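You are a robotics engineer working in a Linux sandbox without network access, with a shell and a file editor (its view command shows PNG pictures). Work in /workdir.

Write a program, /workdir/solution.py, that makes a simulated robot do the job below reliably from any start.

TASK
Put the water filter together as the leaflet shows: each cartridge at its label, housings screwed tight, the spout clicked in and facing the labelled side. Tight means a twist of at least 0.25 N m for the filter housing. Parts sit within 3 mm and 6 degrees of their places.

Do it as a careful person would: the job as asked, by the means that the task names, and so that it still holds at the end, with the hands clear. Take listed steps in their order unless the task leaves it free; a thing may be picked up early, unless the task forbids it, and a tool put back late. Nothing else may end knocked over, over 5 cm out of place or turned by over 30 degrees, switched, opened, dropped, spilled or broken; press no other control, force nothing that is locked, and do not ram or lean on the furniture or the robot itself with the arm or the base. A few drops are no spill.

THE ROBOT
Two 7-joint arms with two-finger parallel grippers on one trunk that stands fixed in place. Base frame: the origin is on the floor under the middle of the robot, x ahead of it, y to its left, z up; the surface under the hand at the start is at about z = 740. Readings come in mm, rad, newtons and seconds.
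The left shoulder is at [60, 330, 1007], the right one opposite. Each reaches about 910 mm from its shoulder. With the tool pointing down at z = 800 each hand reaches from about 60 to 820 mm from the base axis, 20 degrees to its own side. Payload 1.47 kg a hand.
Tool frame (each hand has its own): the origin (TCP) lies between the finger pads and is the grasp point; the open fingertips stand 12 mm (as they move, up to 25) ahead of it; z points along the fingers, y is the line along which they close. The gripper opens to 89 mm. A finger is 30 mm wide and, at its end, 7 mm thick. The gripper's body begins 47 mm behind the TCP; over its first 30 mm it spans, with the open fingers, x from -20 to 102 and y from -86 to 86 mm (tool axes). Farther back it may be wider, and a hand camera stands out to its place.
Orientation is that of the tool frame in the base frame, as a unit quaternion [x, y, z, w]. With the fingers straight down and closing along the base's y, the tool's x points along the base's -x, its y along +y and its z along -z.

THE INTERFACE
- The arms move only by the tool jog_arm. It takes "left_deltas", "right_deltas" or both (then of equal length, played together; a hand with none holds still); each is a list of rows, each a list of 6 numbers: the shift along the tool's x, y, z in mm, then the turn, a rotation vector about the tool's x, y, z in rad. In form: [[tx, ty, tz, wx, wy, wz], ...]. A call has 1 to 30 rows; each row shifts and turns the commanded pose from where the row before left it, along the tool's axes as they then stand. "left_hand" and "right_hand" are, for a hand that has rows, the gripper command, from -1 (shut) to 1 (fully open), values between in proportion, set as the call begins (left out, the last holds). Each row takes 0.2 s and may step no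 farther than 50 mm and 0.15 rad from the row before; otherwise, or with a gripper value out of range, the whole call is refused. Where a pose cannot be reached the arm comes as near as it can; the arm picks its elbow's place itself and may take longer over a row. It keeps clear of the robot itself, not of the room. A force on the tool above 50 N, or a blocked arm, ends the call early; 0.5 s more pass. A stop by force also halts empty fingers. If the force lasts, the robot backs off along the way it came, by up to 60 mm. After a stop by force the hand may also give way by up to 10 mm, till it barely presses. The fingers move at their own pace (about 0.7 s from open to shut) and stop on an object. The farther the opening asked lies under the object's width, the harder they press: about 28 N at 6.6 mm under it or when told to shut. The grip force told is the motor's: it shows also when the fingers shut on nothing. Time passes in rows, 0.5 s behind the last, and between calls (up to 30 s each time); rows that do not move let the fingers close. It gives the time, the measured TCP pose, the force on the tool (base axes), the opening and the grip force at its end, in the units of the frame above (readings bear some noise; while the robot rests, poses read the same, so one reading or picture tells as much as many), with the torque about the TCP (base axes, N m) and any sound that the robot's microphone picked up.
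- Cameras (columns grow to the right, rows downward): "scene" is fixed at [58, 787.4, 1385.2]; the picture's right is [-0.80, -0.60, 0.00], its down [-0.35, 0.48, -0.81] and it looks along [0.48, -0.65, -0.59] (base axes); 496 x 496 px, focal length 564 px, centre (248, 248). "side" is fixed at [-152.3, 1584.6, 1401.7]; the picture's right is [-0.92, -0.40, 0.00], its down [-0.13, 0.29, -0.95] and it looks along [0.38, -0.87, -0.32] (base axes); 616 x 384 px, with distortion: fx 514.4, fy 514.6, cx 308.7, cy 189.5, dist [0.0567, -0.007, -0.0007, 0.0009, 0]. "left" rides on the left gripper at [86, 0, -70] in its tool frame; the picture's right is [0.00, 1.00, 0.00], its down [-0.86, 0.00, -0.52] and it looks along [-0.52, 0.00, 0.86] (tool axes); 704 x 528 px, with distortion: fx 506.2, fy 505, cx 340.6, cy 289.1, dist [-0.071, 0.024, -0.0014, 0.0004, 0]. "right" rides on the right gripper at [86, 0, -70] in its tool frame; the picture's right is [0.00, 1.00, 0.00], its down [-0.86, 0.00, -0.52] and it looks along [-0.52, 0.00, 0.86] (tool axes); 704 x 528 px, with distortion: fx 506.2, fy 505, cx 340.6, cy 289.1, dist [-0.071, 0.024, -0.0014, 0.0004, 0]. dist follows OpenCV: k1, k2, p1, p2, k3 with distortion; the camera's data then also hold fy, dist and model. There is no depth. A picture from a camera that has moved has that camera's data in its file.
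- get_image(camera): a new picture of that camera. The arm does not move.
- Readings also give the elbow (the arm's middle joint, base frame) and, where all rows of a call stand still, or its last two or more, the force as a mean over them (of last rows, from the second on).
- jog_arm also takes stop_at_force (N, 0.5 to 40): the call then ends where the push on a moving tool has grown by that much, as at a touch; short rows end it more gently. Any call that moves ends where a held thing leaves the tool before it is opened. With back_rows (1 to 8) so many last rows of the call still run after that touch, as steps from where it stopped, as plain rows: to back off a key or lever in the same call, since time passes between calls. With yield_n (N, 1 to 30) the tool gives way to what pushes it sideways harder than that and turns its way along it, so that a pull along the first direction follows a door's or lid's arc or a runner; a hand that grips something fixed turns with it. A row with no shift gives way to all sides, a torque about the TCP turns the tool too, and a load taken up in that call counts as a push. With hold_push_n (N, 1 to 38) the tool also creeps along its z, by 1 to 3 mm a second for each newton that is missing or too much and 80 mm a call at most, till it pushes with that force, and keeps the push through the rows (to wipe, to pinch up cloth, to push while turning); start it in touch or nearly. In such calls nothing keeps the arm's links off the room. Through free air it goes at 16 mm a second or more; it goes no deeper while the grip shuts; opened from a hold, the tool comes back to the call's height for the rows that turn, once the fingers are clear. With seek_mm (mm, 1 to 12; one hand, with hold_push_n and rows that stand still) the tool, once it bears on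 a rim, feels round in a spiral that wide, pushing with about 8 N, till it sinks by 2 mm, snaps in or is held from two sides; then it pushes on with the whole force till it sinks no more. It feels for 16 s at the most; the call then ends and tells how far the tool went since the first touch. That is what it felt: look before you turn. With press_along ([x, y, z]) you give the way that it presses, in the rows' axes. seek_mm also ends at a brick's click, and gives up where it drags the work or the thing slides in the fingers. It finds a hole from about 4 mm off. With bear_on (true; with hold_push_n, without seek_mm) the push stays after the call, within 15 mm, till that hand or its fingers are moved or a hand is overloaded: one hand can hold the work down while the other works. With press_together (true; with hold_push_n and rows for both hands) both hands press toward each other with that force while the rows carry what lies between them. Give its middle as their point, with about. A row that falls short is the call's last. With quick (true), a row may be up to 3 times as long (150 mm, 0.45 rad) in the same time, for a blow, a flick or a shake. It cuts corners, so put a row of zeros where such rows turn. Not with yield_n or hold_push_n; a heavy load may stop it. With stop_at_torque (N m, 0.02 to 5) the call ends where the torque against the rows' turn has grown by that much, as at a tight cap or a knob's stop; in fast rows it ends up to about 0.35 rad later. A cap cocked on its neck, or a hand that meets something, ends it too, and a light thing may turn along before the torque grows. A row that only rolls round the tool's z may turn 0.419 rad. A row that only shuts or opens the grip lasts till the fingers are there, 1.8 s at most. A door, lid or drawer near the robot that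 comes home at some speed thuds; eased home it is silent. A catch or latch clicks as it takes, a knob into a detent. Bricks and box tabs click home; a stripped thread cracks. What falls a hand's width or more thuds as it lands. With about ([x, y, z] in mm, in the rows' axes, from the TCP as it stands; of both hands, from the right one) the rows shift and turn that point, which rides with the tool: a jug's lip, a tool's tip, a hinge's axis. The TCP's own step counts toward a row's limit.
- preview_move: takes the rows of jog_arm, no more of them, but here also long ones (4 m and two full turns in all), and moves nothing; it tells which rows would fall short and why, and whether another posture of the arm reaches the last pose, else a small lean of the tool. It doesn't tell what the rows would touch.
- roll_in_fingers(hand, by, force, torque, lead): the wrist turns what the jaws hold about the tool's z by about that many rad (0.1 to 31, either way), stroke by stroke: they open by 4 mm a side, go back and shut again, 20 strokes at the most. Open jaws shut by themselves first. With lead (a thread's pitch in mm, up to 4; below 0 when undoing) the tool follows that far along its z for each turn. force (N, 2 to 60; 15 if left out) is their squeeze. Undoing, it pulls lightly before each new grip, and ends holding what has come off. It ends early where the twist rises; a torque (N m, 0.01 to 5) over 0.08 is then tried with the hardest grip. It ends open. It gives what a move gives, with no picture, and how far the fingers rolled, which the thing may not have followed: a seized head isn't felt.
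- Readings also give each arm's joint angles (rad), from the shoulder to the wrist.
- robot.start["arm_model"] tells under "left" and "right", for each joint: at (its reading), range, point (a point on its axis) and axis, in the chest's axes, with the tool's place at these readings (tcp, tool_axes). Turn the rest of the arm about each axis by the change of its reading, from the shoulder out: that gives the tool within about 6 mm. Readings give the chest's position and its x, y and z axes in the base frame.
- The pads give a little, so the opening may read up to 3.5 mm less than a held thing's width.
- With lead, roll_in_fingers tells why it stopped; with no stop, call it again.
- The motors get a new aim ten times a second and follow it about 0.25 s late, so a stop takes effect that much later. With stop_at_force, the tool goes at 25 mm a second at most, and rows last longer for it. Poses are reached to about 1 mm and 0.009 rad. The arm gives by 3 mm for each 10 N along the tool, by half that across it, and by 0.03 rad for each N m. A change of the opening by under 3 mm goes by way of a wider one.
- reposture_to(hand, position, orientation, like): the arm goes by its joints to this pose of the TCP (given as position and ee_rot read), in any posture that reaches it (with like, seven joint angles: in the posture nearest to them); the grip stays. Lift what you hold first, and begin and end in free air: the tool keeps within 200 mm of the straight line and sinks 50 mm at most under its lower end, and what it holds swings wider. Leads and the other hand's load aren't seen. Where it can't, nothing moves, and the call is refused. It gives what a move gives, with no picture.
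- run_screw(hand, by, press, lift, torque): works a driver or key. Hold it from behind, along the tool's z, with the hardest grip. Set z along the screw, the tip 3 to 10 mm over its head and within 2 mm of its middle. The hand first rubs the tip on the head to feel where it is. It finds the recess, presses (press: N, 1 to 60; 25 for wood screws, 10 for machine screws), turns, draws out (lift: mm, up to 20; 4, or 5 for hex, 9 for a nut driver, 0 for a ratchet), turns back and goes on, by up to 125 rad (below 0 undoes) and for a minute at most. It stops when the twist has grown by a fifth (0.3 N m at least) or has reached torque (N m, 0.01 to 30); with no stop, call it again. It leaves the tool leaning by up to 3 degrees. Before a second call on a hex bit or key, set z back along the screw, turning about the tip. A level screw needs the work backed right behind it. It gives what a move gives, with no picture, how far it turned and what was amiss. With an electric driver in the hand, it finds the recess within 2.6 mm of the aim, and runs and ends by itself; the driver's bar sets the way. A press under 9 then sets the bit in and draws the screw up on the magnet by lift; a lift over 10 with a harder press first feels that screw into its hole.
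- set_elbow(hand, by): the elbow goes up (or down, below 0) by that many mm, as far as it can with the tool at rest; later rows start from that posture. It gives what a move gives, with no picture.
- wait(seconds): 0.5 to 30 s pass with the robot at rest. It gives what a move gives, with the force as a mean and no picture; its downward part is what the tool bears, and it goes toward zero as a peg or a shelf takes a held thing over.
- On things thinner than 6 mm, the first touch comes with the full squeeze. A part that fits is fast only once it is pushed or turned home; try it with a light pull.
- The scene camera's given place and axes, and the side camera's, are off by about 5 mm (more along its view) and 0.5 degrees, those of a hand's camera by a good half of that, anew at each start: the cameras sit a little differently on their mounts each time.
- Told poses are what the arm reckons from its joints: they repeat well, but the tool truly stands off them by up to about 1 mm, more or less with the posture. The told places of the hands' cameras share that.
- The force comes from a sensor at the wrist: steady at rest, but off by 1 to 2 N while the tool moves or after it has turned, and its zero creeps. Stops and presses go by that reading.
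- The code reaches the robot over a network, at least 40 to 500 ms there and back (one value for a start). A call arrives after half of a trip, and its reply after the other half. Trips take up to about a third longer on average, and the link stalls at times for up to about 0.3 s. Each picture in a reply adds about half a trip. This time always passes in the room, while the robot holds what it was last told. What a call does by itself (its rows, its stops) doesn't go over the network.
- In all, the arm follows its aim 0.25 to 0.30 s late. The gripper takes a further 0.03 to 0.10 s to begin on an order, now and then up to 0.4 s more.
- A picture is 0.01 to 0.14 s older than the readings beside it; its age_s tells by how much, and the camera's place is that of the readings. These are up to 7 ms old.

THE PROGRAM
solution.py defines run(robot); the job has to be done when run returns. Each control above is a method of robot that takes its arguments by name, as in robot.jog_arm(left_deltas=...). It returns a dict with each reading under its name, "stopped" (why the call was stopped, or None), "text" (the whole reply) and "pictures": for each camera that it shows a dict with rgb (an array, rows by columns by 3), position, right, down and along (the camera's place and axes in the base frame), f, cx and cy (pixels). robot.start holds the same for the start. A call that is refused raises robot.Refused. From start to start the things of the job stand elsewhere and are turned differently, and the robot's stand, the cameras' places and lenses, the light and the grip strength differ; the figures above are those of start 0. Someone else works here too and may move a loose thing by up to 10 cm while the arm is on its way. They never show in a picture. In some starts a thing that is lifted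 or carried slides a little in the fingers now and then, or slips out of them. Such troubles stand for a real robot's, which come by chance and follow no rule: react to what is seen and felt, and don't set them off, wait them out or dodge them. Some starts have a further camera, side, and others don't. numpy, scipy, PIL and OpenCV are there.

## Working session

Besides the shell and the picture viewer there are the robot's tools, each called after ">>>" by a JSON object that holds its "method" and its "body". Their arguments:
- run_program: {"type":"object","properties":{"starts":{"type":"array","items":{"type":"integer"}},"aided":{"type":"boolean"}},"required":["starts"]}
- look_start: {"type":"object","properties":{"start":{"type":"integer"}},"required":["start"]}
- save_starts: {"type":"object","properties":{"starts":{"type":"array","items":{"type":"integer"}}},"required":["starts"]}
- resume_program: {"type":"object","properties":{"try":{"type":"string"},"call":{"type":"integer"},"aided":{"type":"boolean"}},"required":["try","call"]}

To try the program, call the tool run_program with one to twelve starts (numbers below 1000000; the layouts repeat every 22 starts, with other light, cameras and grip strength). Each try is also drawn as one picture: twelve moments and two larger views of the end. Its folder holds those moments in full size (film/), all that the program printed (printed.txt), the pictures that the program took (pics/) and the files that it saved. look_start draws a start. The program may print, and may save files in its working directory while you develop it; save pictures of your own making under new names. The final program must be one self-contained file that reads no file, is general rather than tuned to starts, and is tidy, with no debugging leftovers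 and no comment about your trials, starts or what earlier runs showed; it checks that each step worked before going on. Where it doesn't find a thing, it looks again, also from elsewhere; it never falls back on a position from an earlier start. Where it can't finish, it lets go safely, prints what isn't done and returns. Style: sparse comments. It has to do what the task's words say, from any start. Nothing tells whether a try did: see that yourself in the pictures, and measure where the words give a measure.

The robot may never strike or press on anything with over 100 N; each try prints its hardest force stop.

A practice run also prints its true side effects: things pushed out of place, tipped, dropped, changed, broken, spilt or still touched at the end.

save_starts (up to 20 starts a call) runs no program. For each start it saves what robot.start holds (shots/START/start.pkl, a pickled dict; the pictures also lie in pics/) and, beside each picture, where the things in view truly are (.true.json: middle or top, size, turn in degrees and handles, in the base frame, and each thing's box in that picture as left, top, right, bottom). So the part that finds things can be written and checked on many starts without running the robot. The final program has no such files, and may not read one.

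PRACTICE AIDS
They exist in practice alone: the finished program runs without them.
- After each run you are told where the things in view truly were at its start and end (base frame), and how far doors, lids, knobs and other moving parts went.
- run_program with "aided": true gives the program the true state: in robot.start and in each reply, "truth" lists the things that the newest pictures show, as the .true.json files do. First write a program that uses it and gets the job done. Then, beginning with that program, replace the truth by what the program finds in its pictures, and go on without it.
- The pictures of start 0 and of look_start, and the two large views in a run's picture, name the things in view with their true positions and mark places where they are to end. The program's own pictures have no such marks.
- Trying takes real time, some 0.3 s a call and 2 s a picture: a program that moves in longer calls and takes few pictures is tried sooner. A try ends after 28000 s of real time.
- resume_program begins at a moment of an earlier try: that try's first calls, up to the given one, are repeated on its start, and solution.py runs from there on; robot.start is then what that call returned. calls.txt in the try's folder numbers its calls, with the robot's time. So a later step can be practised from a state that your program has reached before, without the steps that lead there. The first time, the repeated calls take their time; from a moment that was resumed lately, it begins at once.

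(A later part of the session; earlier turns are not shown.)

```bash
cd /workdir && cat src/a_base.py src/b_shapes.py src/c_vision.py
```

```text
"""Assembles the water filter: seals, cartridges, bungs, housings, spout. Lengths are in mm."""
from collections import namedtuple
from dataclasses import dataclass, replace
from functools import cache, cached_property
from itertools import cycle, product

import cv2
import numpy as np
from numpy.linalg import inv, norm
from scipy.ndimage import gaussian_filter1d, maximum_filter1d
from scipy.spatial.distance import cdist
from scipy.spatial.transform import Rotation

X, Y, Z = np.eye(3)
DEG = np.pi / 180
HANDS = ("left", "right")


class Setback(Exception):
    """A step did not work out and may be tried again."""


def unit(v):
    return v / np.maximum(norm(v, axis=-1, keepdims=True), 1e-9)


def length(v):
    return np.sqrt(v[..., 0] ** 2 + v[..., 1] ** 2 + v[..., 2] ** 2)


def cross(a, b):
    return np.array([a[1] * b[2] - a[2] * b[1], a[2] * b[0] - a[0] * b[2], a[0] * b[1] - a[1] * b[0]])


def shift(v):
    pose = np.eye(4)
    pose[:3, 3] = v
    return pose


def turn(rotvec, about=np.zeros(3)):
    pose = np.eye(4)
    pose[:3, :3] = Rotation.from_rotvec(rotvec).as_matrix()
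    pose[:3, 3] = about - pose[:3, :3] @ about
    return pose


def apply(pose, points):
    return np.asarray(points) @ pose[:3, :3].T + pose[:3, 3]


def rotvec_of(pose):
    return Rotation.from_matrix(pose[:3, :3]).as_rotvec()


def heading(v):
    return np.arctan2(v[1], v[0])


def lattice(*axes):
    return np.stack(np.meshgrid(*axes, indexing="ij"), -1).reshape(-1, len(axes)).astype(float)


@cache
def ring(count):
    angle = np.linspace(0, 2 * np.pi, count, endpoint=False)
    return np.c_[np.cos(angle), np.sin(angle), 0 * angle]


# ---------------------------------------------------------------- shapes


class Shape:
    """A rigid thing, made of pieces in its own frame (origin under its foot, z up).

    drums and sleeves (see-through) are (x, radius, low, high), rims are (x, radius, height),
    tubes are (centre line, radius), and a slab is (half length, half width, height).
    """

    def __init__(self, drums=(), sleeves=(), rims=(), tubes=(), slab=None):
        self.drums, self.sleeves, self.rims = list(drums), list(sleeves), list(rims)
        self.tubes, self.slab = list(tubes), slab

    def joined(self, other, x, z):
        def moved(pieces):
            return [(p[0] + x, p[1], *np.add(p[2:], z)) for p in pieces]

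        tubes = [(line + (x, 0, z), r) for line, r in other.tubes]
        return Shape(self.drums + moved(other.drums), self.sleeves + moved(other.sleeves),
                     self.rims + moved(other.rims), self.tubes + tubes, self.slab)

    def outline(self, eye, spacing):
        """Points and tangents of the edges that show from eye."""
        points, tangents = [], []

        def add_line(a, b):
            count = max(2, int(norm(b - a) / spacing))
            points.append(a + np.outer(np.arange(0.5, count) / count, b - a))
            tangents.append(np.tile(unit(b - a), (count, 1)))

        rims = list(self.rims)
        for x, r, low, high in self.drums + self.sleeves:
            towards = (eye - x * X) * (1, 1, 0)
            cos = r / max(norm(towards), 1e-6)
            for side in (1, -1) if cos < 0.9 else ():
                edge = x * X + r * unit(cos * towards + side * np.sqrt(1 - cos**2) * cross(Z, towards))
                add_line(edge + low * Z, edge + high * Z)
        for x, r, low, high in self.drums:
            rims += [(x, r, low), (x, r, high)]
        for x, r, z in rims:
            spokes = ring(max(10, int(2 * np.pi * r / spacing)))
            points.append(spokes * r + (x, 0, z))
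            tangents.append(cross(Z, spokes.T).T)
        for line, r in self.tubes:
            along = unit(np.gradient(line, axis=0))[::int(spacing)]
            line = line[::int(spacing)]
            across = r * unit(np.cross(along, line - eye))
            points += [line + across, line - across]
            tangents += [along, along]
        if self.slab:
            corners = np.array([(1, 1, 1), (-1, 1, 1), (-1, -1, 1), (1, -1, 1)]) * self.slab - 0.7 * Z
            for i in range(4):
                add_line(corners[i - 1], corners[i])
        points, tangents = np.vstack(points), np.vstack(tangents)
        shown = ~self.hides(points, eye)
        return points[shown], tangents[shown]

    def hides(self, points, eye, grow=-0.2):
        hidden = np.zeros(len(points), bool)
        ray = eye - points + 1e-6
        for x, r, low, high in self.drums:
            start = points[:, :2] - (x, 0)
            ends = (np.array([[low - grow], [high + grow]]) - points[:, 2]) / ray[:, 2]
            first, last = ends.min(0).clip(0, 1), ends.max(0).clip(0, 1)
            t = (-(start * ray[:, :2]).sum(1) / (ray[:, :2] ** 2).sum(1)).clip(first, last)
            hidden |= (last > first) & (norm(start + t[:, None] * ray[:, :2], axis=1) < r + grow)
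        return hidden

    def distance(self, points):
        """Signed distance of points from the surface; all that lies under a tube counts as taken."""
        def outside(*excess):
            return np.sqrt(sum(np.maximum(e, 0) ** 2 for e in excess)) + np.minimum(np.max(excess, 0), 0)

        (px, py, pz), found = points.T, []
        if self.drums:
            x, r, low, high = np.transpose(self.drums + self.sleeves)[..., None]
            found.append(outside(np.hypot(px - x, py) - r, np.maximum(low - pz, pz - high)).min(0))
        for line, r in self.tubes:
            x, y, z = line[::10].T[..., None]
            found.append(np.sqrt(((px - x) ** 2 + (py - y) ** 2 + np.maximum(pz - z, 0) ** 2).min(0)) - r)
        if self.slab:
            found.append(outside(abs(px) - self.slab[0], abs(py) - self.slab[1], pz - self.slab[2]))
        return np.min(found, 0)

    @cached_property
    def pieces(self):
        """Surface points, in groups that are each about convex."""
        turned = [np.vstack([ring(16) * r + (x, 0, z) for z in np.linspace(low, high, 2 + int((high - low) / 25))])
                  for x, r, low, high in self.drums + self.sleeves]
        if self.slab:
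            turned.append(lattice(np.linspace(-1, 1, 13), np.linspace(-1, 1, 5), [1]) * self.slab)
        return turned + [np.vstack([line[i:i + 11:10] + r * d for d in (X, -X, Y, -Y, Z, -Z)])
                         for line, r in self.tubes for i in range(0, len(line), 10)]

    @cached_property
    def skin(self):
        return np.vstack(self.pieces)


def spout_line():
    bend = np.linspace(0, np.pi, 118)
    return np.vstack([np.outer(np.arange(58, 158), Z),
                      np.c_[37.5 * (1 - np.cos(bend)), 0 * bend, 158 + 37.5 * np.sin(bend)],
                      np.outer(np.arange(157, 146, -1), Z) + 75 * X])


BOSSES, SOCKET = (-110, -25, 60), 125
BOARD = Shape(slab=(430, 160, 8))
# the spout's cup and the seals' rails on the board: x, y, top, half length, half width
FIXTURES = np.array([(350, 110, 34, 14, 14)] + [(x + side, 105, 16, 3, 34) for x in (-100, 0, 100) for side in (-12, 12)])
BASE = Shape(drums=[(x, *drum) for x in BOSSES for drum in ((25, 32, 36), (24, 36, 50), (8, 50, 65))]
             + [(SOCKET, 11.8, 32, 55.7)], rims=[(x, r, 69) for x in BOSSES for r in (4, 5.9)], slab=(154.6, 47.8, 30.5))
SEAL = Shape(tubes=[(27 * ring(170) + 2 * Z, 2)])
CARTRIDGE = Shape(drums=[(0, 20.55, 0.3, 104.7)], rims=[(0, 9.4, 0), (0, 9.4, 105)])
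BUNG = Shape(drums=[(0, 7.7, 1, 12), (0, 16.9, 12, 16), (0, 6.9, 16, 29.2)], rims=[(0, 6.2, 30)])
HOUSING = Shape(drums=[(0, 29.2, 0, 18), (0, 29.1, 121, 141)], sleeves=[(0, 28.3, 18, 121)])
HOUSING_CLOSE_UP = Shape(HOUSING.drums, HOUSING.sleeves, rims=[(0, 25.8, 0), (0, 29.1, 137), (0, 24, 144)])
SPOUT = Shape(drums=[(0, 6, 0, 22), (0, 10, 22, 52), (75, 6.5, 134, 146)], rims=[(0, 6.4, 58)],
              tubes=[(spout_line(), 5.3)])


# ---------------------------------------------------------------- vision

OPEN = 88.8


def fingertip(opening):
    """How far the fingertips stand ahead of the TCP; they swing on 55 mm links."""
    return np.sqrt(55**2 - (35.5 - (OPEN - opening) / 2) ** 2) - 30


@cache
def finger_points(opening):
    """Points on the finger at +y, in the tool frame."""
    sections = ((0, 8), (6, 9), (14, 10), (22, 13), (32, 15), (44, 24), (60, 40))
    return np.vstack([lattice(np.linspace(-15.5, 15.5, 5), (opening / 2, opening / 2 + thick),
                              [fingertip(opening) - back]) for back, thick in sections])


class Fingers:
    """The outline of the open fingers in the hand's own camera."""

    LINES = (((-10, 44.4, 11), (11, 44.4, 11)), ((-14.8, 44.4, 4), (-15.9, 44.4, -10)),
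             ((16, 50.8, 9), (16, 50.8, -4)), ((16, 51.7, -9), (16, 51.8, -20)),
             ((14.2, 47.2, 11.2), (14.2, 50, 11.2)))

    def __init__(self, opening):
        self.offset = 0, (opening - OPEN) / 2, fingertip(opening) - fingertip(OPEN)

    def outline(self, eye, spacing):
        lines = [np.add(line, self.offset) * (1, side, 1) for line in self.LINES for side in (1, -1)]
        return (np.vstack([np.linspace(a, b, 8) for a, b in lines]),
                np.repeat([unit(b - a) for a, b in lines], 8, axis=0))


class SpoutBody:
    """The rings of the spout's body as the holding hand sees them; the chrome tube has no sure edges."""

    RINGS = ((10, 52, -0.7), (6.4, 58, 0), (10, 22, 0.2))

    def outline(self, eye, spacing):
        spokes = ring(64)
        arcs = [(spokes[spokes @ unit(eye * (1, 1, 0)) > hidden], r, z) for r, z, hidden in self.RINGS]
        return np.vstack([arc * r + z * Z for arc, r, z in arcs]), np.vstack([np.cross(Z, arc[0]) for arc in arcs])


def camera_pose(picture):
    axes = np.c_[picture["right"], picture["down"], picture["along"]]
    return shift(picture["position"]) @ turn(rotvec_of(axes))


class View:
    """A picture of a hand camera, with the poses of the camera and its tool."""

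    def __init__(self, picture, pose, tool, opening=None, white=None):
        self.picture, self.pose, self.tool, self.eye = picture, pose, tool, pose[:3, 3]
        self.focal = np.array([picture["f"], picture.get("fy", picture["f"])])
        self.centre = np.array([picture["cx"], picture["cy"]])
        self.lens = picture.get("dist", np.zeros(5))
        self.rgb, self.tints = picture["rgb"], {}
        if white is not None:
            self.white = white
        self.open = np.zeros(self.rgb.shape[:2], np.uint8)
        self.open[5:-5, 5:-5] = 1
        for side in () if opening is None else (1, -1):
            finger = self.project(apply(tool, finger_points(opening) * (1, side, 1)))
            hull = cv2.convexHull(finger.astype(np.int32))
            cv2.fillConvexPoly(self.open, hull, 0)
            cv2.polylines(self.open, [hull], True, 0, 9)

    def project(self, points):
        local = (points - self.eye) @ self.pose[:3, :3]
        x, y = np.moveaxis((local[..., :2] / local[..., 2:].clip(1)).clip(-1.5, 1.5), -1, 0)
        k1, k2, p1, p2, k3 = self.lens
        r2 = x * x + y * y
        radial = 1 + r2 * (k1 + r2 * (k2 + r2 * k3)) + 2 * p1 * y + 2 * p2 * x
        return np.stack([x * radial + p2 * r2, y * radial + p1 * r2], -1) * self.focal + self.centre

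    def index(self, pixels):
        rows, columns = self.open.shape
        pixels = np.rint(pixels).astype(int)
        return pixels[..., 1].clip(0, rows - 1), pixels[..., 0].clip(0, columns - 1)

    def unhidden(self, points, things):
        shown = np.ones(len(points), bool)
        for thing in things:
            back = inv(thing.pose)
            shown &= ~thing.shape.hides(apply(back, points), apply(back, self.eye), 1)
        return shown

    def trace(self, shape, pose, spacing, others=()):
        """The shape's visible edge points, with their pixels and their normals in the picture."""
        points, tangents = shape.outline(apply(inv(pose), self.eye), spacing)
        points, tangents = apply(pose, points), tangents @ pose[:3, :3].T
        shown = self.unhidden(points, others)
        points, tangents = points[shown], tangents[shown]
        pixels = self.project(points)
        return points, pixels, unit(self.project(points + 0.1 * tangents) - pixels)[:, ::-1] * (1, -1)

    def exposure(self, thing, others):
        """The share of a thing's outline that is in sight."""
        pixels = self.trace(thing.shape, thing.pose, 4, others)[1]
        return self.open[self.index(pixels)].sum() / len(self.trace(thing.shape, thing.pose, 4)[1])

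    def cover(self, things):
        """A mask of the pixels that these things take up."""
        mask = np.zeros_like(self.open)
        for thing in things:
            for piece in thing.shape.pieces:
                cv2.fillConvexPoly(mask, cv2.convexHull(self.project(apply(thing.pose, piece)).astype(np.int32)), 1)
        return cv2.dilate(mask, np.ones((5, 5)))

    @property
    def tones(self):
        red, green, blue = cv2.split(np.log(cv2.GaussianBlur(np.float32(self.rgb), (0, 0), 1.3) + 4))
        return np.dstack([red - green, blue - green, green])

    @cached_property
    def brightest(self):
        tones = self.tones[::4, ::4][self.rgb[::4, ::4].max(2) < 250]
        return np.median(tones[tones[:, 2] >= np.percentile(tones[:, 2], 85)], 0)

    @cached_property
    def white(self):
        return self.brightest[:2]

    @property
    def colour(self):
        """Logs of red/green, of blue/green and of brightness, each against white."""
        return self.tones - np.float32([*self.white, self.brightest[2]])

    def tint(self, test):
        """A mask of the pixels whose colour passes the test."""
        if test not in self.tints:
            self.tints[test] = np.uint8(test(*cv2.split(self.colour)))
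        return self.tints[test]

    def gradients(self, blur):
        image = cv2.GaussianBlur(np.log(np.float32(self.rgb) + 25), (0, 0), blur)
        return [cv2.Sobel(image, -1, *way, scale=1000) for way in ((1, 0), (0, 1))]

    @cached_property
    def slopes(self):
        return np.int16(self.gradients(0.9))

    @cached_property
    def grain(self):
        return max(float(np.median(norm(self.slopes[0, ::3, ::3], axis=2))), 24)

    @cached_property
    def edge_maps(self):
        """For eight directions, how surely (in percent) a sharp edge lies near each pixel."""
        (gx, gy), (wide_x, wide_y) = np.float32(self.slopes), self.gradients(3.5)
        maps = []
        for c, s, _ in ring(16)[:8].astype(np.float32):
            edge = length(c * gx + s * gy) - 1.5 * length(c * gy - s * gx) - 0.7 * length(c * wide_x + s * wide_y)
            edge = cv2.blur(edge.clip(0), (3, 3))
            edge = np.uint8(100.5 * edge**2 / (edge**2 + (1.5 * self.grain) ** 2))
            maps.append(cv2.blur(cv2.dilate(edge, np.ones((3, 3))), (5, 5)))
        return np.array(maps)

    @cached_property
    def busy(self):
        """A mask of the pixels that have an edge nearby."""
        return self.open * cv2.dilate(self.open * (self.edge_maps.max(0) > 40), np.ones((81, 81)))

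    def edge_profiles(self, pixels, normals, offsets):
        """The strength of edges that cross each normal, at the given offsets along it."""
        at = (pixels[:, None] + normals[:, None] * offsets[:, None]).astype(np.float32)
        sideways = (normals[:, None, ::-1] * (1.5, -1.5)).astype(np.float32)
        gx, gy = (sum(np.float32(cv2.remap(g, at + k * sideways, None, cv2.INTER_CUBIC)) for k in (-1, 0, 1)) / 3
                  for g in self.slopes)
        c, s = np.float32(normals.T[:, :, None, None])
        strength = length(c * gx + s * gy) - 1.5 * length(c * gy - s * gx)
        return strength.clip(0) / self.grain * self.open[self.index(at)]


def freedom(shifts, turns=(0, 0, 0), frame=np.eye(4)):
    """Twists that span the given play (mm, degrees) along and about the axes of frame."""
    twists = np.diag(np.r_[shifts, np.multiply(turns, DEG)]) @ np.kron(np.eye(2), frame[:3, :3].T)
    return twists[twists.any(1)]


def fit(shape, pose, views, play, pivot, others=(), focus=None):
    """Moves pose within play until the outline lies on edges; also gives the share of it that does."""
    rng = np.random.default_rng(0)
    start, state, share = pose, np.zeros(len(play)), 0.0
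    for scope in (1, 0.25, 0, 0):
        traces = []
        for view in views:
            points, pixels, normals = view.trace(shape, pose, 2, others)
            shown = view.open[view.index(pixels)] > 0
            moves = play[:, None, :3] + np.cross(play[:, None, 3:], points - pivot - state @ play[:, :3])
            gains = 100 * ((view.project(points + 0.01 * moves) - pixels) * normals).sum(2).T
            if shown.any():
                traces.append((view, points[shown], pixels[shown], normals[shown], gains[shown]))
        if sum(len(t[1]) for t in traces) < 20:
            return pose, 0.0
        points, gains = np.vstack([t[1] for t in traces]), np.vstack([t[4] for t in traces])
        span = int(min(70, 4 + 1.5 * scope * norm(gains, axis=1).max()))
        offsets = np.arange(-span, span + 0.25, 0.5)
        strength = np.vstack([t[0].edge_profiles(t[2], t[3], offsets) for t in traces])
        peaks = np.where(strength >= maximum_filter1d(strength, 7), strength, 0)
        peaks = (peaks - 1.5).clip(0) / (peaks + 3)
        peaks[:, [0, -1]] = 0
        rows = np.arange(len(points))
        weight = np.ones(len(points)) if focus is None else np.where(norm((points - focus)[:, :2], axis=1) < 35, 1, 0.2)

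        steps, reach = np.zeros((1, len(play))), 0.6 * scope * np.median(norm(gains, axis=1))
        while reach > 0.6:
            blur = max(1.5, 0.3 * reach)
            near = gaussian_filter1d(maximum_filter1d(peaks, int(blur) | 1), blur)
            spread = np.linalg.cholesky(inv(gains.T @ gains * len(play) / len(gains) / reach**2 + np.eye(len(play))))
            tries = np.vstack([steps, rng.choice(steps, 1500) + rng.normal(size=(1500, len(play))) @ spread.T * 1.5])
            at = np.rint(2 * (tries @ gains.T + span)).astype(int).clip(0, len(offsets) - 1)
            steps = tries[np.argsort(near[rows, at] @ weight / (1 + 0.02 * ((state + tries) ** 2).sum(1)))[-12:]]
            reach *= 0.6
        step = steps[-1]

        at = np.argmax(peaks * np.exp(-((offsets - (gains @ step)[:, None]) / 2) ** 2), 1).clip(1, len(offsets) - 2)
        before, top, after = (strength[rows, at + k] for k in (-1, 0, 1))
        seen = offsets[at] + (0.25 * (after - before) / (2 * top - before - after).clip(1e-6)).clip(-0.25, 0.25)
        for _ in range(5):
            trust = 0.3 * weight * peaks[rows, at] / (1 + ((seen - gains @ step) / 1.5) ** 2) ** 2
            step = np.linalg.solve((gains.T * trust) @ gains + 4 * np.eye(len(play)), gains.T @ (trust * seen) - 4 * state)
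        share = np.average((abs(seen - gains @ step) < 1.5) & (peaks[rows, at] > 0.15), weights=weight)
        state = state + step
        twist = state @ play
        pose = shift(twist[:3]) @ turn(twist[3:], pivot) @ start
    return pose, share


def scan(kind, rests, views, low, high, floor, known):
    """Scored poses, best first, at which a part of this kind may rest between two corners of the table."""
    pitch, tile = 4, 15
    xs, ys = (np.arange(low[i], high[i], pitch) for i in (0, 1))
    places = lattice(xs, ys, [0])
    places[:, 2] = floor(places)
    places = places.reshape(len(xs), len(ys), 3)
    test, core = kind.tint if rests[0][2, 2] > 0.99 else kind.lying_tint or kind.tint
    tints = [view.tint(test) * (view.busy > view.cover(known)) for view in views]

    @cache
    def tinted_at(height):
        spots = [view.index(view.project(places + height * Z)) for view in views]
        return (sum(tint[at] for tint, at in zip(tints, spots))
                / (0.2 + sum(view.open[at] for view, at in zip(views, spots))))

    leads = []
    for rest in rests:
        tinted = np.mean([np.roll(tinted_at(round(z)), (-round(x / pitch), -round(y / pitch)), (0, 1))
                          for x, y, z in apply(rest, core)], 0)
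        for i, j in np.unique(np.argwhere(tinted > 0.3) // tile, axis=0) * tile:
            window = np.s_[i:i + tile, j:j + tile]
            likely = tinted[window] > 0.3
            leads.append((tinted[window].max(), rest, places[window][likely], tinted[window][likely]))
        if len(leads) > 6000:
            leads = sorted(leads, key=lambda lead: -lead[0])[:5000]

    found = []
    for _, rest, here, tinted in leads:
        pose, moves = shift(here.mean(0)) @ rest, here - here.mean(0)
        edged, shown = 0, 0.3
        for view in views:
            if view.open[view.index(view.project(apply(pose, core)))].any():
                points, _, normals = view.trace(kind.shape, pose, 8)
                way = np.rint(heading(normals.T) * 8 / np.pi).astype(int) % 8
                at = view.index(view.project(points + moves[:, None]))
                edged = edged + (view.edge_maps[(way, *at)] * view.open[at]).mean(1) / 100
                shown = shown + view.open[at].mean(1)
        score = edged / shown * np.sqrt(tinted)
        found.append((score.max(), shift(here[score.argmax()]) @ rest))
    return sorted(found, key=lambda f: -f[0])
```

```bash
cd /workdir && cat src/d_kinds.py src/e_arm.py
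```

```text
# ---------------------------------------------------------------- parts

LEEWAY = 18
Tint = namedtuple("Tint", "test core")  # a colour, and points of a part that show it


@dataclass
class Hold:
    """A grip on a point of a part: so far behind the fingertips, across this width, asking for this opening."""
    point: tuple
    bite: float
    width: float
    asked: float = 0

    @property
    def opening(self):
        return self.width + LEEWAY


@dataclass(eq=False)
class Kind:
    name: str
    shape: Shape
    middle: float
    tint: Tint
    rests: list  # ways to rest on the floor, upright first
    slants: list = ()  # ways to rest against something
    levels: tuple = (0, 32)  # heights over the floor at which it may do so
    lying_tint: Tint = None
    holds: list = ()
    side_holds: list = ()
    seat: float = 0  # height of its foot over the base's foot when it is put in
    entry: float = 0  # height over the seat at which it is still free
    slack: float = 0  # height over the seat under which it cannot miss any more
    drop: float = 0  # height over the seat at which it is let go
    sway: tuple = (0.5, 1, 0)  # degrees by which it may turn in the fingers
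    yaws: range = range(0, 360, 5)
    proof: float = 0.42  # share of its outline that must be seen
    sure: float = 0.6  # share that ends the search for it


def rest(middle, tilt, height):
    return shift(height * Z) @ turn(tilt * DEG * Y) @ shift(-middle * Z)


def slanted(shape, tilts, rolls=(0,)):
    ways = [turn(tilt * DEG * Y) @ turn(roll * DEG * Z) @ shift(-shape.skin.mean(0)) for tilt, roll in product(tilts, rolls)]
    return [shift(-apply(way, shape.skin)[:, 2].min() * Z) @ way for way in ways]


def is_dark(red, blue, light):
    return (light < -0.75) & (red > -0.11) & (red < 0.3)


def is_pale(red, blue, light):
    return (red > -0.08) & (red < 0.25) & (red - blue > -0.04) & (light > -1)


def is_orange(red, blue, light):
    return (red > 0.22) & (red - blue > 0.45)


def is_blue(red, blue, light):
    return blue - red > 0.35


def is_glassy(red, blue, light):
    return (blue - red > 0) | (red < -0.08)


def is_bluish_patch(red, blue, light):
    hue = np.uint8((200 * cv2.blur(blue - red, (9, 9)) + 128).clip(0, 240))
    return hue > cv2.medianBlur(hue, 201) + 12


def is_dark_spot(red, blue, light, size=51):
    return (light < -0.85) & (light < cv2.morphologyEx(light, cv2.MORPH_CLOSE, np.ones((size, size))) - 0.45)


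def is_by_dark_spot(red, blue, light):
    return cv2.dilate(np.uint8(is_dark_spot(red, blue, light)), np.ones((9, 9)))


def is_by_dark_line(red, blue, light):
    return cv2.dilate(np.uint8(is_dark_spot(red, blue, light, 25)), np.ones((5, 5)))


def cartridge(name, colour):
    return Kind(name + " cartridge", CARTRIDGE, 52.5, Tint(colour, lattice((-9, 9), (-9, 9), (15, 50, 85))),
                rests=[UPRIGHT, rest(52.5, 90, 20.7)], slants=slanted(CARTRIDGE, range(18, 91, 8)),
                holds=[Hold((0, 0, 79), 24, 41.5), Hold((0, 0, 92), 15, 41.5)], side_holds=[Hold((0, 0, 76), 10, 41.5)],
                seat=50, entry=30, slack=10, yaws=range(0, 360, 6))


UPRIGHT = np.eye(4)
SEALS = Kind("seal", SEAL, 2, Tint(is_by_dark_line, 27 * ring(12) + 2 * Z),
             rests=[shift(8 * Z), UPRIGHT], slants=slanted(SEAL, range(0, 73, 9)), levels=(0, 32, 39, 50),
             holds=[Hold((0, 0, 2), 4.5, 58, 54)],
             seat=32, entry=22, drop=9, sway=(2, 3, 0), proof=0.55, yaws=range(0, 360, 10))
SEDIMENT = cartridge("sediment", is_pale)
CARBON = cartridge("carbon", is_dark)
MINERAL = cartridge("mineral", is_orange)
BUNGS = Kind("bung", BUNG, 14, Tint(is_blue, np.vstack([10 * ring(4) + 14 * Z, 22 * Z])),
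             rests=[UPRIGHT, rest(14, 56, 15.3), rest(14, 127, 15)], slants=slanted(BUNG, (0, 25, 52, 90, 128, 155)),
             holds=[Hold((0, 0, 23), 4.5, 13.9)], side_holds=[Hold((0, 0, 14), 4.5, 33.5)],
             seat=143, entry=24, slack=6, yaws=range(0, 360, 20))
HOUSINGS = Kind("housing", HOUSING, 70, Tint(is_glassy, np.outer((35, 55, 75, 95), Z)),
                lying_tint=Tint(is_bluish_patch, np.outer((30, 55, 85, 110), Z)),
                rests=[UPRIGHT, rest(70, 90, 29.3)], slants=slanted(HOUSING, range(18, 91, 6)),
                holds=[Hold((0, 0, 122), 22, 58), Hold((0, 0, 132), 12, 58)], side_holds=[Hold((0, 0, 100), 17, 57)],
                seat=45.5, entry=138, slack=60)
SPOUTS = Kind("spout", SPOUT, 100, Tint(is_dark_spot, [(75, 0, 139)]),
              lying_tint=Tint(is_by_dark_spot, np.vstack([12 * Z, 37 * Z, spout_line()[12::26], [(75, 0, 139)] * 3])),
              rests=[shift((-75, 0, 3))] + [rest(100, 92, 8) @ turn(roll * DEG * Z) @ shift(-37 * X) for roll in (90, -90)],
              slants=slanted(SPOUT, range(52, 117, 8), [*range(30, 151, 20), *range(210, 331, 20)]), levels=(0,),
              holds=[Hold((46, 0, 182), 24, 10)], side_holds=[Hold((0, 0, 85), 5, 10)],
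              seat=34, entry=32, slack=12, sway=(1, 1, 0.4), proof=0.4, sure=0.47, yaws=range(0, 360, 4))
BASES = Kind("base", BASE, 35, Tint(lambda *colour: 3 * is_orange(*colour), [(x, -48, 16) for x in BOSSES]),
             rests=[UPRIGHT], yaws=range(-150, -29, 2))


@dataclass(eq=False)
class Thing:
    shape: Shape
    pose: np.ndarray
    kind: Kind = None
    examined: bool = False

    @property
    def foot(self):
        return self.pose[:3, 3]

    @property
    def axis(self):
        return self.pose[:3, 2]

    @property
    def middle(self):
        return apply(self.pose, self.kind.middle * Z)

    @property
    def skin(self):
        return apply(self.pose, self.shape.skin)

    @property
    def upright(self):
        return self.axis[2] > 0.9 or self.kind is SEALS

    @property
    def spins(self):
        """Whether it is the same however it is turned about the vertical."""
        return abs(self.axis[2]) > 0.998 and self.kind not in (SPOUTS, BASES)

    @property
    def rests(self):
        """The ways of resting on the floor, from upright to the one nearest its present one."""
        now = np.argmin([norm((way - self.pose)[2, :3]) for way in self.kind.rests])
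        return self.kind.rests[:now + 1]

    @property
    def doubtful(self):
        """Whether views from above are not enough to tell how it rests."""
        propped = abs(np.arccos(self.rests[-1][2, 2]) - np.arccos(min(self.axis[2], 1))) > 4 * DEG
        return not self.examined and (propped or self.kind is SPOUTS or self.kind in (BUNGS, HOUSINGS) and not self.upright)

    @property
    def yaw(self):
        if self.spins or self.upright and self.kind in (SPOUTS, BASES):
            return heading(self.pose[:3, 1]) - np.pi / 2
        return heading(self.axis)

    def play(self, across, up):
        """The ways in which a resting thing may differ from where it is taken to be."""
        if self.kind is SPOUTS:
            sway = (0.4, 0.4, 2) if self.examined else (1.5, 1.5, 5) if self.upright else (6, 3, 4)
        else:
            sway = {SEALS: (3, 3, 0), BASES: (0, 0, across / 5)}.get(self.kind, (0, 0, 0) if self.spins else (0, 3, 5))
        return freedom((across, across, up), sway, turn(self.yaw * Z))

    def plays(self, across, up):
        return [self.play(across, up), 2 * self.play(1.5 * across, up)]

    def tinted(self, views, others):
        """Whether it shows its colour; a housing has that of whatever is behind it."""
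        seen = []
        for view in views if self.kind not in (HOUSINGS, BASES, SPOUTS) else ():
            core = apply(self.pose, self.kind.tint.core)
            at = view.index(view.project(core[view.unhidden(core, others)]))
            seen += list(view.tint(self.kind.tint.test)[at][view.open[at] > 0])
        return not seen or np.mean(seen) > 0.35

    def flipped(self):
        """The same thing, lying with its ends swapped."""
        return replace(self, pose=self.pose @ turn(np.pi * X, self.kind.middle * Z))

    def distance(self, points):
        return self.shape.distance(apply(inv(self.pose), points))

    def overlaps(self, other):
        if other.kind is not BASES and norm(self.middle - other.middle) < 25:
            return True
        return min(self.distance(other.skin).min(), other.distance(self.skin).min()) < -6


# ---------------------------------------------------------------- arms

DOWN = np.diag([-1.0, 1, -1, 1])
MOUNT = shift((86, 0, -70)) @ turn((-0.426, -0.426, 1.5291))
UPPER_ARM, FOREARM, FULL_REACH = 297.7, 351.2, 640
ROLL_LIMIT = 2.75
Posture = namedtuple("Posture", "wrist elbow roll bend")


def tool_pose(at, yaw, lean=0.0):
    """Fingers down, turned by yaw; a positive lean lowers the camera's side."""
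    return shift(at) @ turn(yaw * Z) @ turn(-lean * Y) @ DOWN


def at_height(pose, height):
    return shift((height - pose[2, 3]) * Z) @ pose


def jaw_points(opening):
    return np.vstack([finger_points(opening), finger_points(opening) * (1, -1, 1)])


@cache
def body_points(opening):
    """Points on the hand behind its fingers, with some room to spare, in the tool frame."""
    knuckles = max(62, 48 + opening / 2)
    return np.vstack([lattice((-25, 0, 25), np.linspace(-knuckles, knuckles, 7), (-44, -80)),
                      lattice((62, 85, 108), (-30, 0, 30), [-42]),
                      lattice((50, 85, 122), (-30, 0, 30), (-75, -110)),
                      lattice([-85], (-28, 28), (-95, -150))]
                     + [ring(10) * (46, 58, 0) - back * Z for back in range(75, 300, 36)])


def hand_points(opening):
    return np.vstack([jaw_points(opening), body_points(opening)])


class Arm:
    def __init__(self, robot, name, scene):
        self.robot, self.name, self.scene = robot, name, scene
        self.side = 1 if name == "left" else -1
        self.shoulder = np.array([60, 330 * self.side, 1007.0])
        self.mount, self.white = MOUNT, None
        self.biases = [np.zeros(3)]
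        self.reading, self.model = robot.start, robot.start["arm_model"][name]
        self.aim = self.pose

    @property
    def pose(self):
        position = self.reading[self.name + "_position"] + np.median(self.biases, 0)
        return shift(position) @ turn(Rotation.from_quat(self.reading[self.name + "_ee_rot"]).as_rotvec())

    @property
    def opening(self):
        return self.reading[self.name + "_opening"]

    @property
    def angles(self):
        return np.array(self.reading[self.name + "_joint angles"])

    def look(self):
        picture = self.robot.get_image(camera=self.name)["pictures"][self.name]
        tool = camera_pose(picture) @ inv(MOUNT)
        self.biases.append(tool[:3, 3] - self.reading[self.name + "_position"])
        return View(picture, tool @ self.mount, tool, self.opening, self.white)

    def calibrate(self, views):
        """Finds how the camera sits from the open fingers in its views, and gives the views anew."""
        close = [View(view.picture, MOUNT, np.eye(4)) for view in views]
        fingers, play = Fingers(self.opening), freedom((4, 4, 5), (0.4, 0.4, 0.4), MOUNT)
        error, share = max((fit(fingers, shift(MOUNT[:3, :3] @ guess), close, play, MOUNT[:3, 3])
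                            for guess in lattice((-3, 3), (-2, 2), range(-14, 15, 7))), key=lambda entry: entry[1])
        for _ in range(2):
            error, share = fit(fingers, shift(error[:3, 3]), close, play, MOUNT[:3, 3])
        if share > 0.5:
            self.mount = inv(error) @ MOUNT
        self.white = np.median([view.white for view in views], 0)
        return [View(view.picture, view.tool @ self.mount, view.tool, OPEN, self.white) for view in views]

    def posture(self, pose):
        """How the arm stands for a tool pose, with its elbow up."""
        along = pose[:3, 2]
        neck = pose[:3, 3] - 247 * along - self.shoulder
        hinge = unit(cross(Z, pose[:3, 3] - 120 * along - self.shoulder))
        for _ in range(3):
            outward = unit(cross(along, hinge))
            wrist = neck - 76 * outward
            span = norm(wrist)
            rise = np.arcsin(wrist[2] / span) + np.arccos(
                np.clip((UPPER_ARM**2 + span**2 - FOREARM**2) / (2 * UPPER_ARM * span), -1, 1))
            elbow = UPPER_ARM * (np.cos(rise) * unit(wrist * (1, 1, 0)) + np.sin(rise) * Z)
            across = unit(cross(Z, wrist))
            hinge = cross(unit(wrist - elbow + 0.226 * cross(across, wrist - elbow)), along)
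            sense = np.sign(unit(hinge) @ across + 0.35)
            hinge *= sense
        roll = np.arctan2(cross(pose[:3, 0], outward) @ along, pose[:3, 0] @ outward)
        return Posture(wrist + self.shoulder, elbow + self.shoulder, roll, sense * norm(hinge))

    def strain(self, pose):
        """Near 0 for an easy pose, more toward the arm's limits, and infinite beyond them."""
        wrist, _, roll, bend = self.posture(pose)
        span, near = norm(wrist - self.shoulder), norm((wrist - self.shoulder)[:2])
        if span > FULL_REACH or near < 150 or wrist[0] < 150 or abs(roll) > ROLL_LIMIT or bend < 0.45:
            return np.inf
        excess = (span - 610) / 15, (240 - near) / 30, (abs(roll) - 2.3) * 3, (0.65 - bend) * 8
        return sum(max(0, e) for e in excess) + 0.05 * abs(roll)

    def within_reach(self, pose):
        """The pose, moved toward or away from the shoulder as far as the arm needs it."""
        for _ in range(30):
            wrist = self.posture(pose).wrist - self.shoulder
            if norm(wrist) < FULL_REACH and norm(wrist[:2]) > 150:
                break
            pose = shift(unit(wrist * (1, 1, 0)) * (-8 if norm(wrist[:2]) > 150 else 8)) @ pose
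        return pose

    def sweep(self, start, end, step=45):
        """Poses that lead straight from start to end, turning the way that the wrist allows."""
        swing = np.cross(start[:3, 2], end[:3, 2])
        swing = unit(swing) * np.arctan2(norm(swing), start[:3, 2] @ end[:3, 2])
        twist = rotvec_of(inv(turn(swing) @ start) @ end)[2]
        way = end[:3, 3] - start[:3, 3]

        def between(twist, parts):
            return [shift(t * way) @ turn(t * swing, start[:3, 3]) @ start @ turn(t * twist * Z) for t in parts]

        def winding(twist):
            return abs(np.unwrap([self.posture(pose).roll for pose in between(twist, np.linspace(0, 1, 7))])).max()

        if abs(twist) + norm(swing) > 0.15 or norm(way[:2]) > 40:
            twist = min((twist, twist - np.copysign(2 * np.pi, twist), twist + np.copysign(2 * np.pi, twist)),
                        key=lambda t: max(winding(t), 3.0))
        pace = max(norm(way) / step, np.hypot(twist, norm(swing)) / 0.14)
        strides = np.r_[0.4, np.ones(int(pace + 0.2)), 0.4] if pace > 1 else np.ones(1)
        return between(twist, np.cumsum(strides) / strides.sum())

    def rows(self, start, poses):
        steps = [inv(a) @ b for a, b in zip([start] + poses, poses)]
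        return [np.r_[step[:3, 3], rotvec_of(step)].tolist() for step in steps]

    def path(self, waypoints, step=45):
        return [pose for a, b in zip([self.aim] + waypoints, waypoints) for pose in self.sweep(a, b, step)]

    def can_follow(self, waypoints):
        """Whether the joints get along the waypoints calmly, and the arm stays clear of the robot."""
        path, angles = self.path(waypoints), self.angles
        low, high = np.transpose(self.model["range"])
        for pose in path:
            before, angles = angles, self.follow(angles, pose, raise_elbow=True)
            if abs(angles - before).max() > 0.5 or min(*(angles - low), *(high - angles), angles[5] - 0.25) < 0.05:
                return False
        picked = [path[i] for i in np.unique(np.linspace(0, len(path) - 1, 30).astype(int))]
        try:
            return "short" not in self.robot.preview_move(**{self.name + "_deltas": self.rows(self.aim, picked)})["text"]
        except self.robot.Refused:
            return False

    def chain(self, angles):
        """The tool's pose, its Jacobian (in metres) and the elbow at these joint angles."""
        model, pose, axes, points = self.model, shift(self.robot.start["chest position"]), [], []
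        for change, axis, point in zip(angles - model["at"], np.array(model["axis"]), np.array(model["point"])):
            axes.append(pose[:3, :3] @ axis)
            points.append(apply(pose, point))
            pose = pose @ turn(change * axis, point)
        tool = pose @ shift(model["tcp"]) @ turn(rotvec_of(np.transpose(model["tool_axes"])))
        return tool, np.c_[np.cross(axes, tool[:3, 3] - points) / 1000, axes].T, points[3]

    def follow(self, angles, pose, raise_elbow=False):
        """The joint angles at a pose nearby, reached with the least motion as the arm does it."""
        upper_arm = raise_elbow * (np.arange(7) == 2)
        angles = angles - upper_arm * angles.clip(-0.1, 0.1)
        for _ in range(3):
            tool, jacobian, _ = self.chain(angles)
            jacobian[:, upper_arm] = 0
            error = np.r_[(pose - tool)[:3, 3] / 1000, rotvec_of(pose @ inv(tool))]
            angles = angles + 0.8 * jacobian.T @ np.linalg.solve(jacobian @ jacobian.T + 1e-4 * np.eye(6), error)
        return angles

    def awkwardness(self, angles, path):
        """0 if all along the path the elbow stays up and off the wall, and the joints off their stops."""
        worst = 0
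        for pose in path:
            angles = self.follow(angles, pose)
            elbow = self.chain(angles)[2]
            astray = max(norm(elbow - self.posture(pose).elbow) / 20 - 7, 30 * (0.4 - angles[5]),
                         *(10 * abs(angles[::2]) - (24, 12, 24, 27)))
            worst = max(worst, 2 * (self.scene.wall + 85 - elbow[1]), min(astray, 20))
        return worst

    def place_elbow(self, path):
        """Swings the elbow, with the tool at rest, to where it suits the path ahead."""
        options = [(self.awkwardness(self.angles, path) - 2, [])]
        for way in np.outer((1, -1), np.linalg.svd(self.chain(self.angles)[1])[2][-1]) if options[0][0] > 0 else ():
            swing = [self.angles]
            while len(swing) < 12:
                idle = np.linalg.svd(self.chain(swing[-1])[1])[2][-1]
                way = idle * np.sign(idle @ way)
                swing.append(self.follow(swing[-1] + 0.5 * way, self.pose))
                before, after = (self.chain(angles)[2][1] - self.scene.wall for angles in swing[-2:])
                if abs(swing[-1]).max() > 3 or after < min(before, 70):
                    break
                options.append((self.awkwardness(swing[-1], [self.pose] + path) + 0.2 * len(swing), swing[1:]))
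        awkwardness, swing = min(options, key=lambda option: option[0])
        if awkwardness > 50:
            raise Setback(f"there is no room for the {self.name} elbow")
        for angles in swing:
            self.reading = self.robot.reposture_to(hand=self.name, position=self.reading[self.name + "_position"],
                                                   orientation=self.reading[self.name + "_ee_rot"], like=angles.tolist())
            self.aim = self.pose

    def jog(self, rows, opening=None, **options):
        """Plays rows and tells why they were stopped, if they were."""
        if opening is not None:
            options[self.name + "_hand"] = float(np.clip(2 * opening / OPEN - 1, -1, 1))
        for first in range(0, len(rows), 30):
            batch = rows[first:first + 30]
            self.reading = self.robot.jog_arm(**{self.name + "_deltas": batch}, **options)
            for row in batch:
                self.aim = self.aim @ shift(row[:3]) @ turn(row[3:])
            error = inv(self.aim) @ self.pose
            if self.reading["stopped"] or norm(error[:3, 3]) > 3 or norm(rotvec_of(error)) > 0.02:
                self.aim = self.pose
            else:
                self.aim = self.aim @ shift(0.3 * error[:3, 3]) @ turn(0.3 * rotvec_of(error))
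            if self.reading["stopped"]:
                return self.reading["stopped"]
        return None

    def move(self, *waypoints, opening=None, step=45):
        stopped = self.jog(self.rows(self.aim, self.path(list(waypoints), step)), opening)
        if stopped or norm((self.pose - waypoints[-1])[:3, 3]) > 15:
            raise Setback(f"the {self.name} arm did not get where it was sent ({stopped or 'out of reach'})")

    def cruise(self, *waypoints, opening=None, then=()):
        """A long move through free air, with the elbow placed for it and for the poses that follow."""
        self.place_elbow(self.path([*waypoints, *then]))
        self.move(*waypoints, opening=opening)
        self.place_elbow(self.path(list(then)))

    def feel(self, goal, force=5, step=5):
        """Goes slowly toward goal and tells whether it touched something on the way."""
        return bool(self.jog(self.rows(self.aim, self.path([goal], step)), stop_at_force=force))

    def wriggle(self, depth, about):
        """Goes down while turning to and fro about a point, so that a close fit cannot bind."""
        count = int(depth / 0.8)
        turns = np.copysign(0.06, self.posture(self.aim).roll) * np.minimum(np.arange(count + 1), 22 - np.arange(count + 1))
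        self.jog(self.rows(self.aim, [shift(-0.8 * i * Z) @ turn(turns[i] * Z, about) @ self.aim
                                      for i in range(1, count + 1)]), stop_at_force=12)

    def settle(self, goal, point=np.zeros(3)):
        """Goes to goal, and trims until a point that rides with the tool is well placed."""
        self.move(goal, step=15)
        for _ in range(2):
            error = apply(goal, point) - apply(self.pose, point)
            if norm(error[:2]) < 0.8:
                break
            self.move(shift(0.7 * error) @ self.aim)

    def screw(self, angle, torque, pitch):
        """Turns what stands between the fingers, and tells whether it came to that torque."""
        self.reading = self.robot.roll_in_fingers(hand=self.name, by=angle, force=25, torque=torque, lead=pitch)
        self.aim = self.pose
        return "torque asked for" in (self.reading["stopped"] or "")

    def unwind(self):
        """Turns the wrist away from its stop."""
        self.place_elbow([self.pose])
        excess = self.angles[6] - np.clip(self.angles[6], -2.1, 2.1)
        if excess:
            self.jog([[0, 0, 0, 0, 0, self.side * excess / 6]] * 6)

    def grip(self, opening):
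        self.jog([[0.0] * 6], opening)
```

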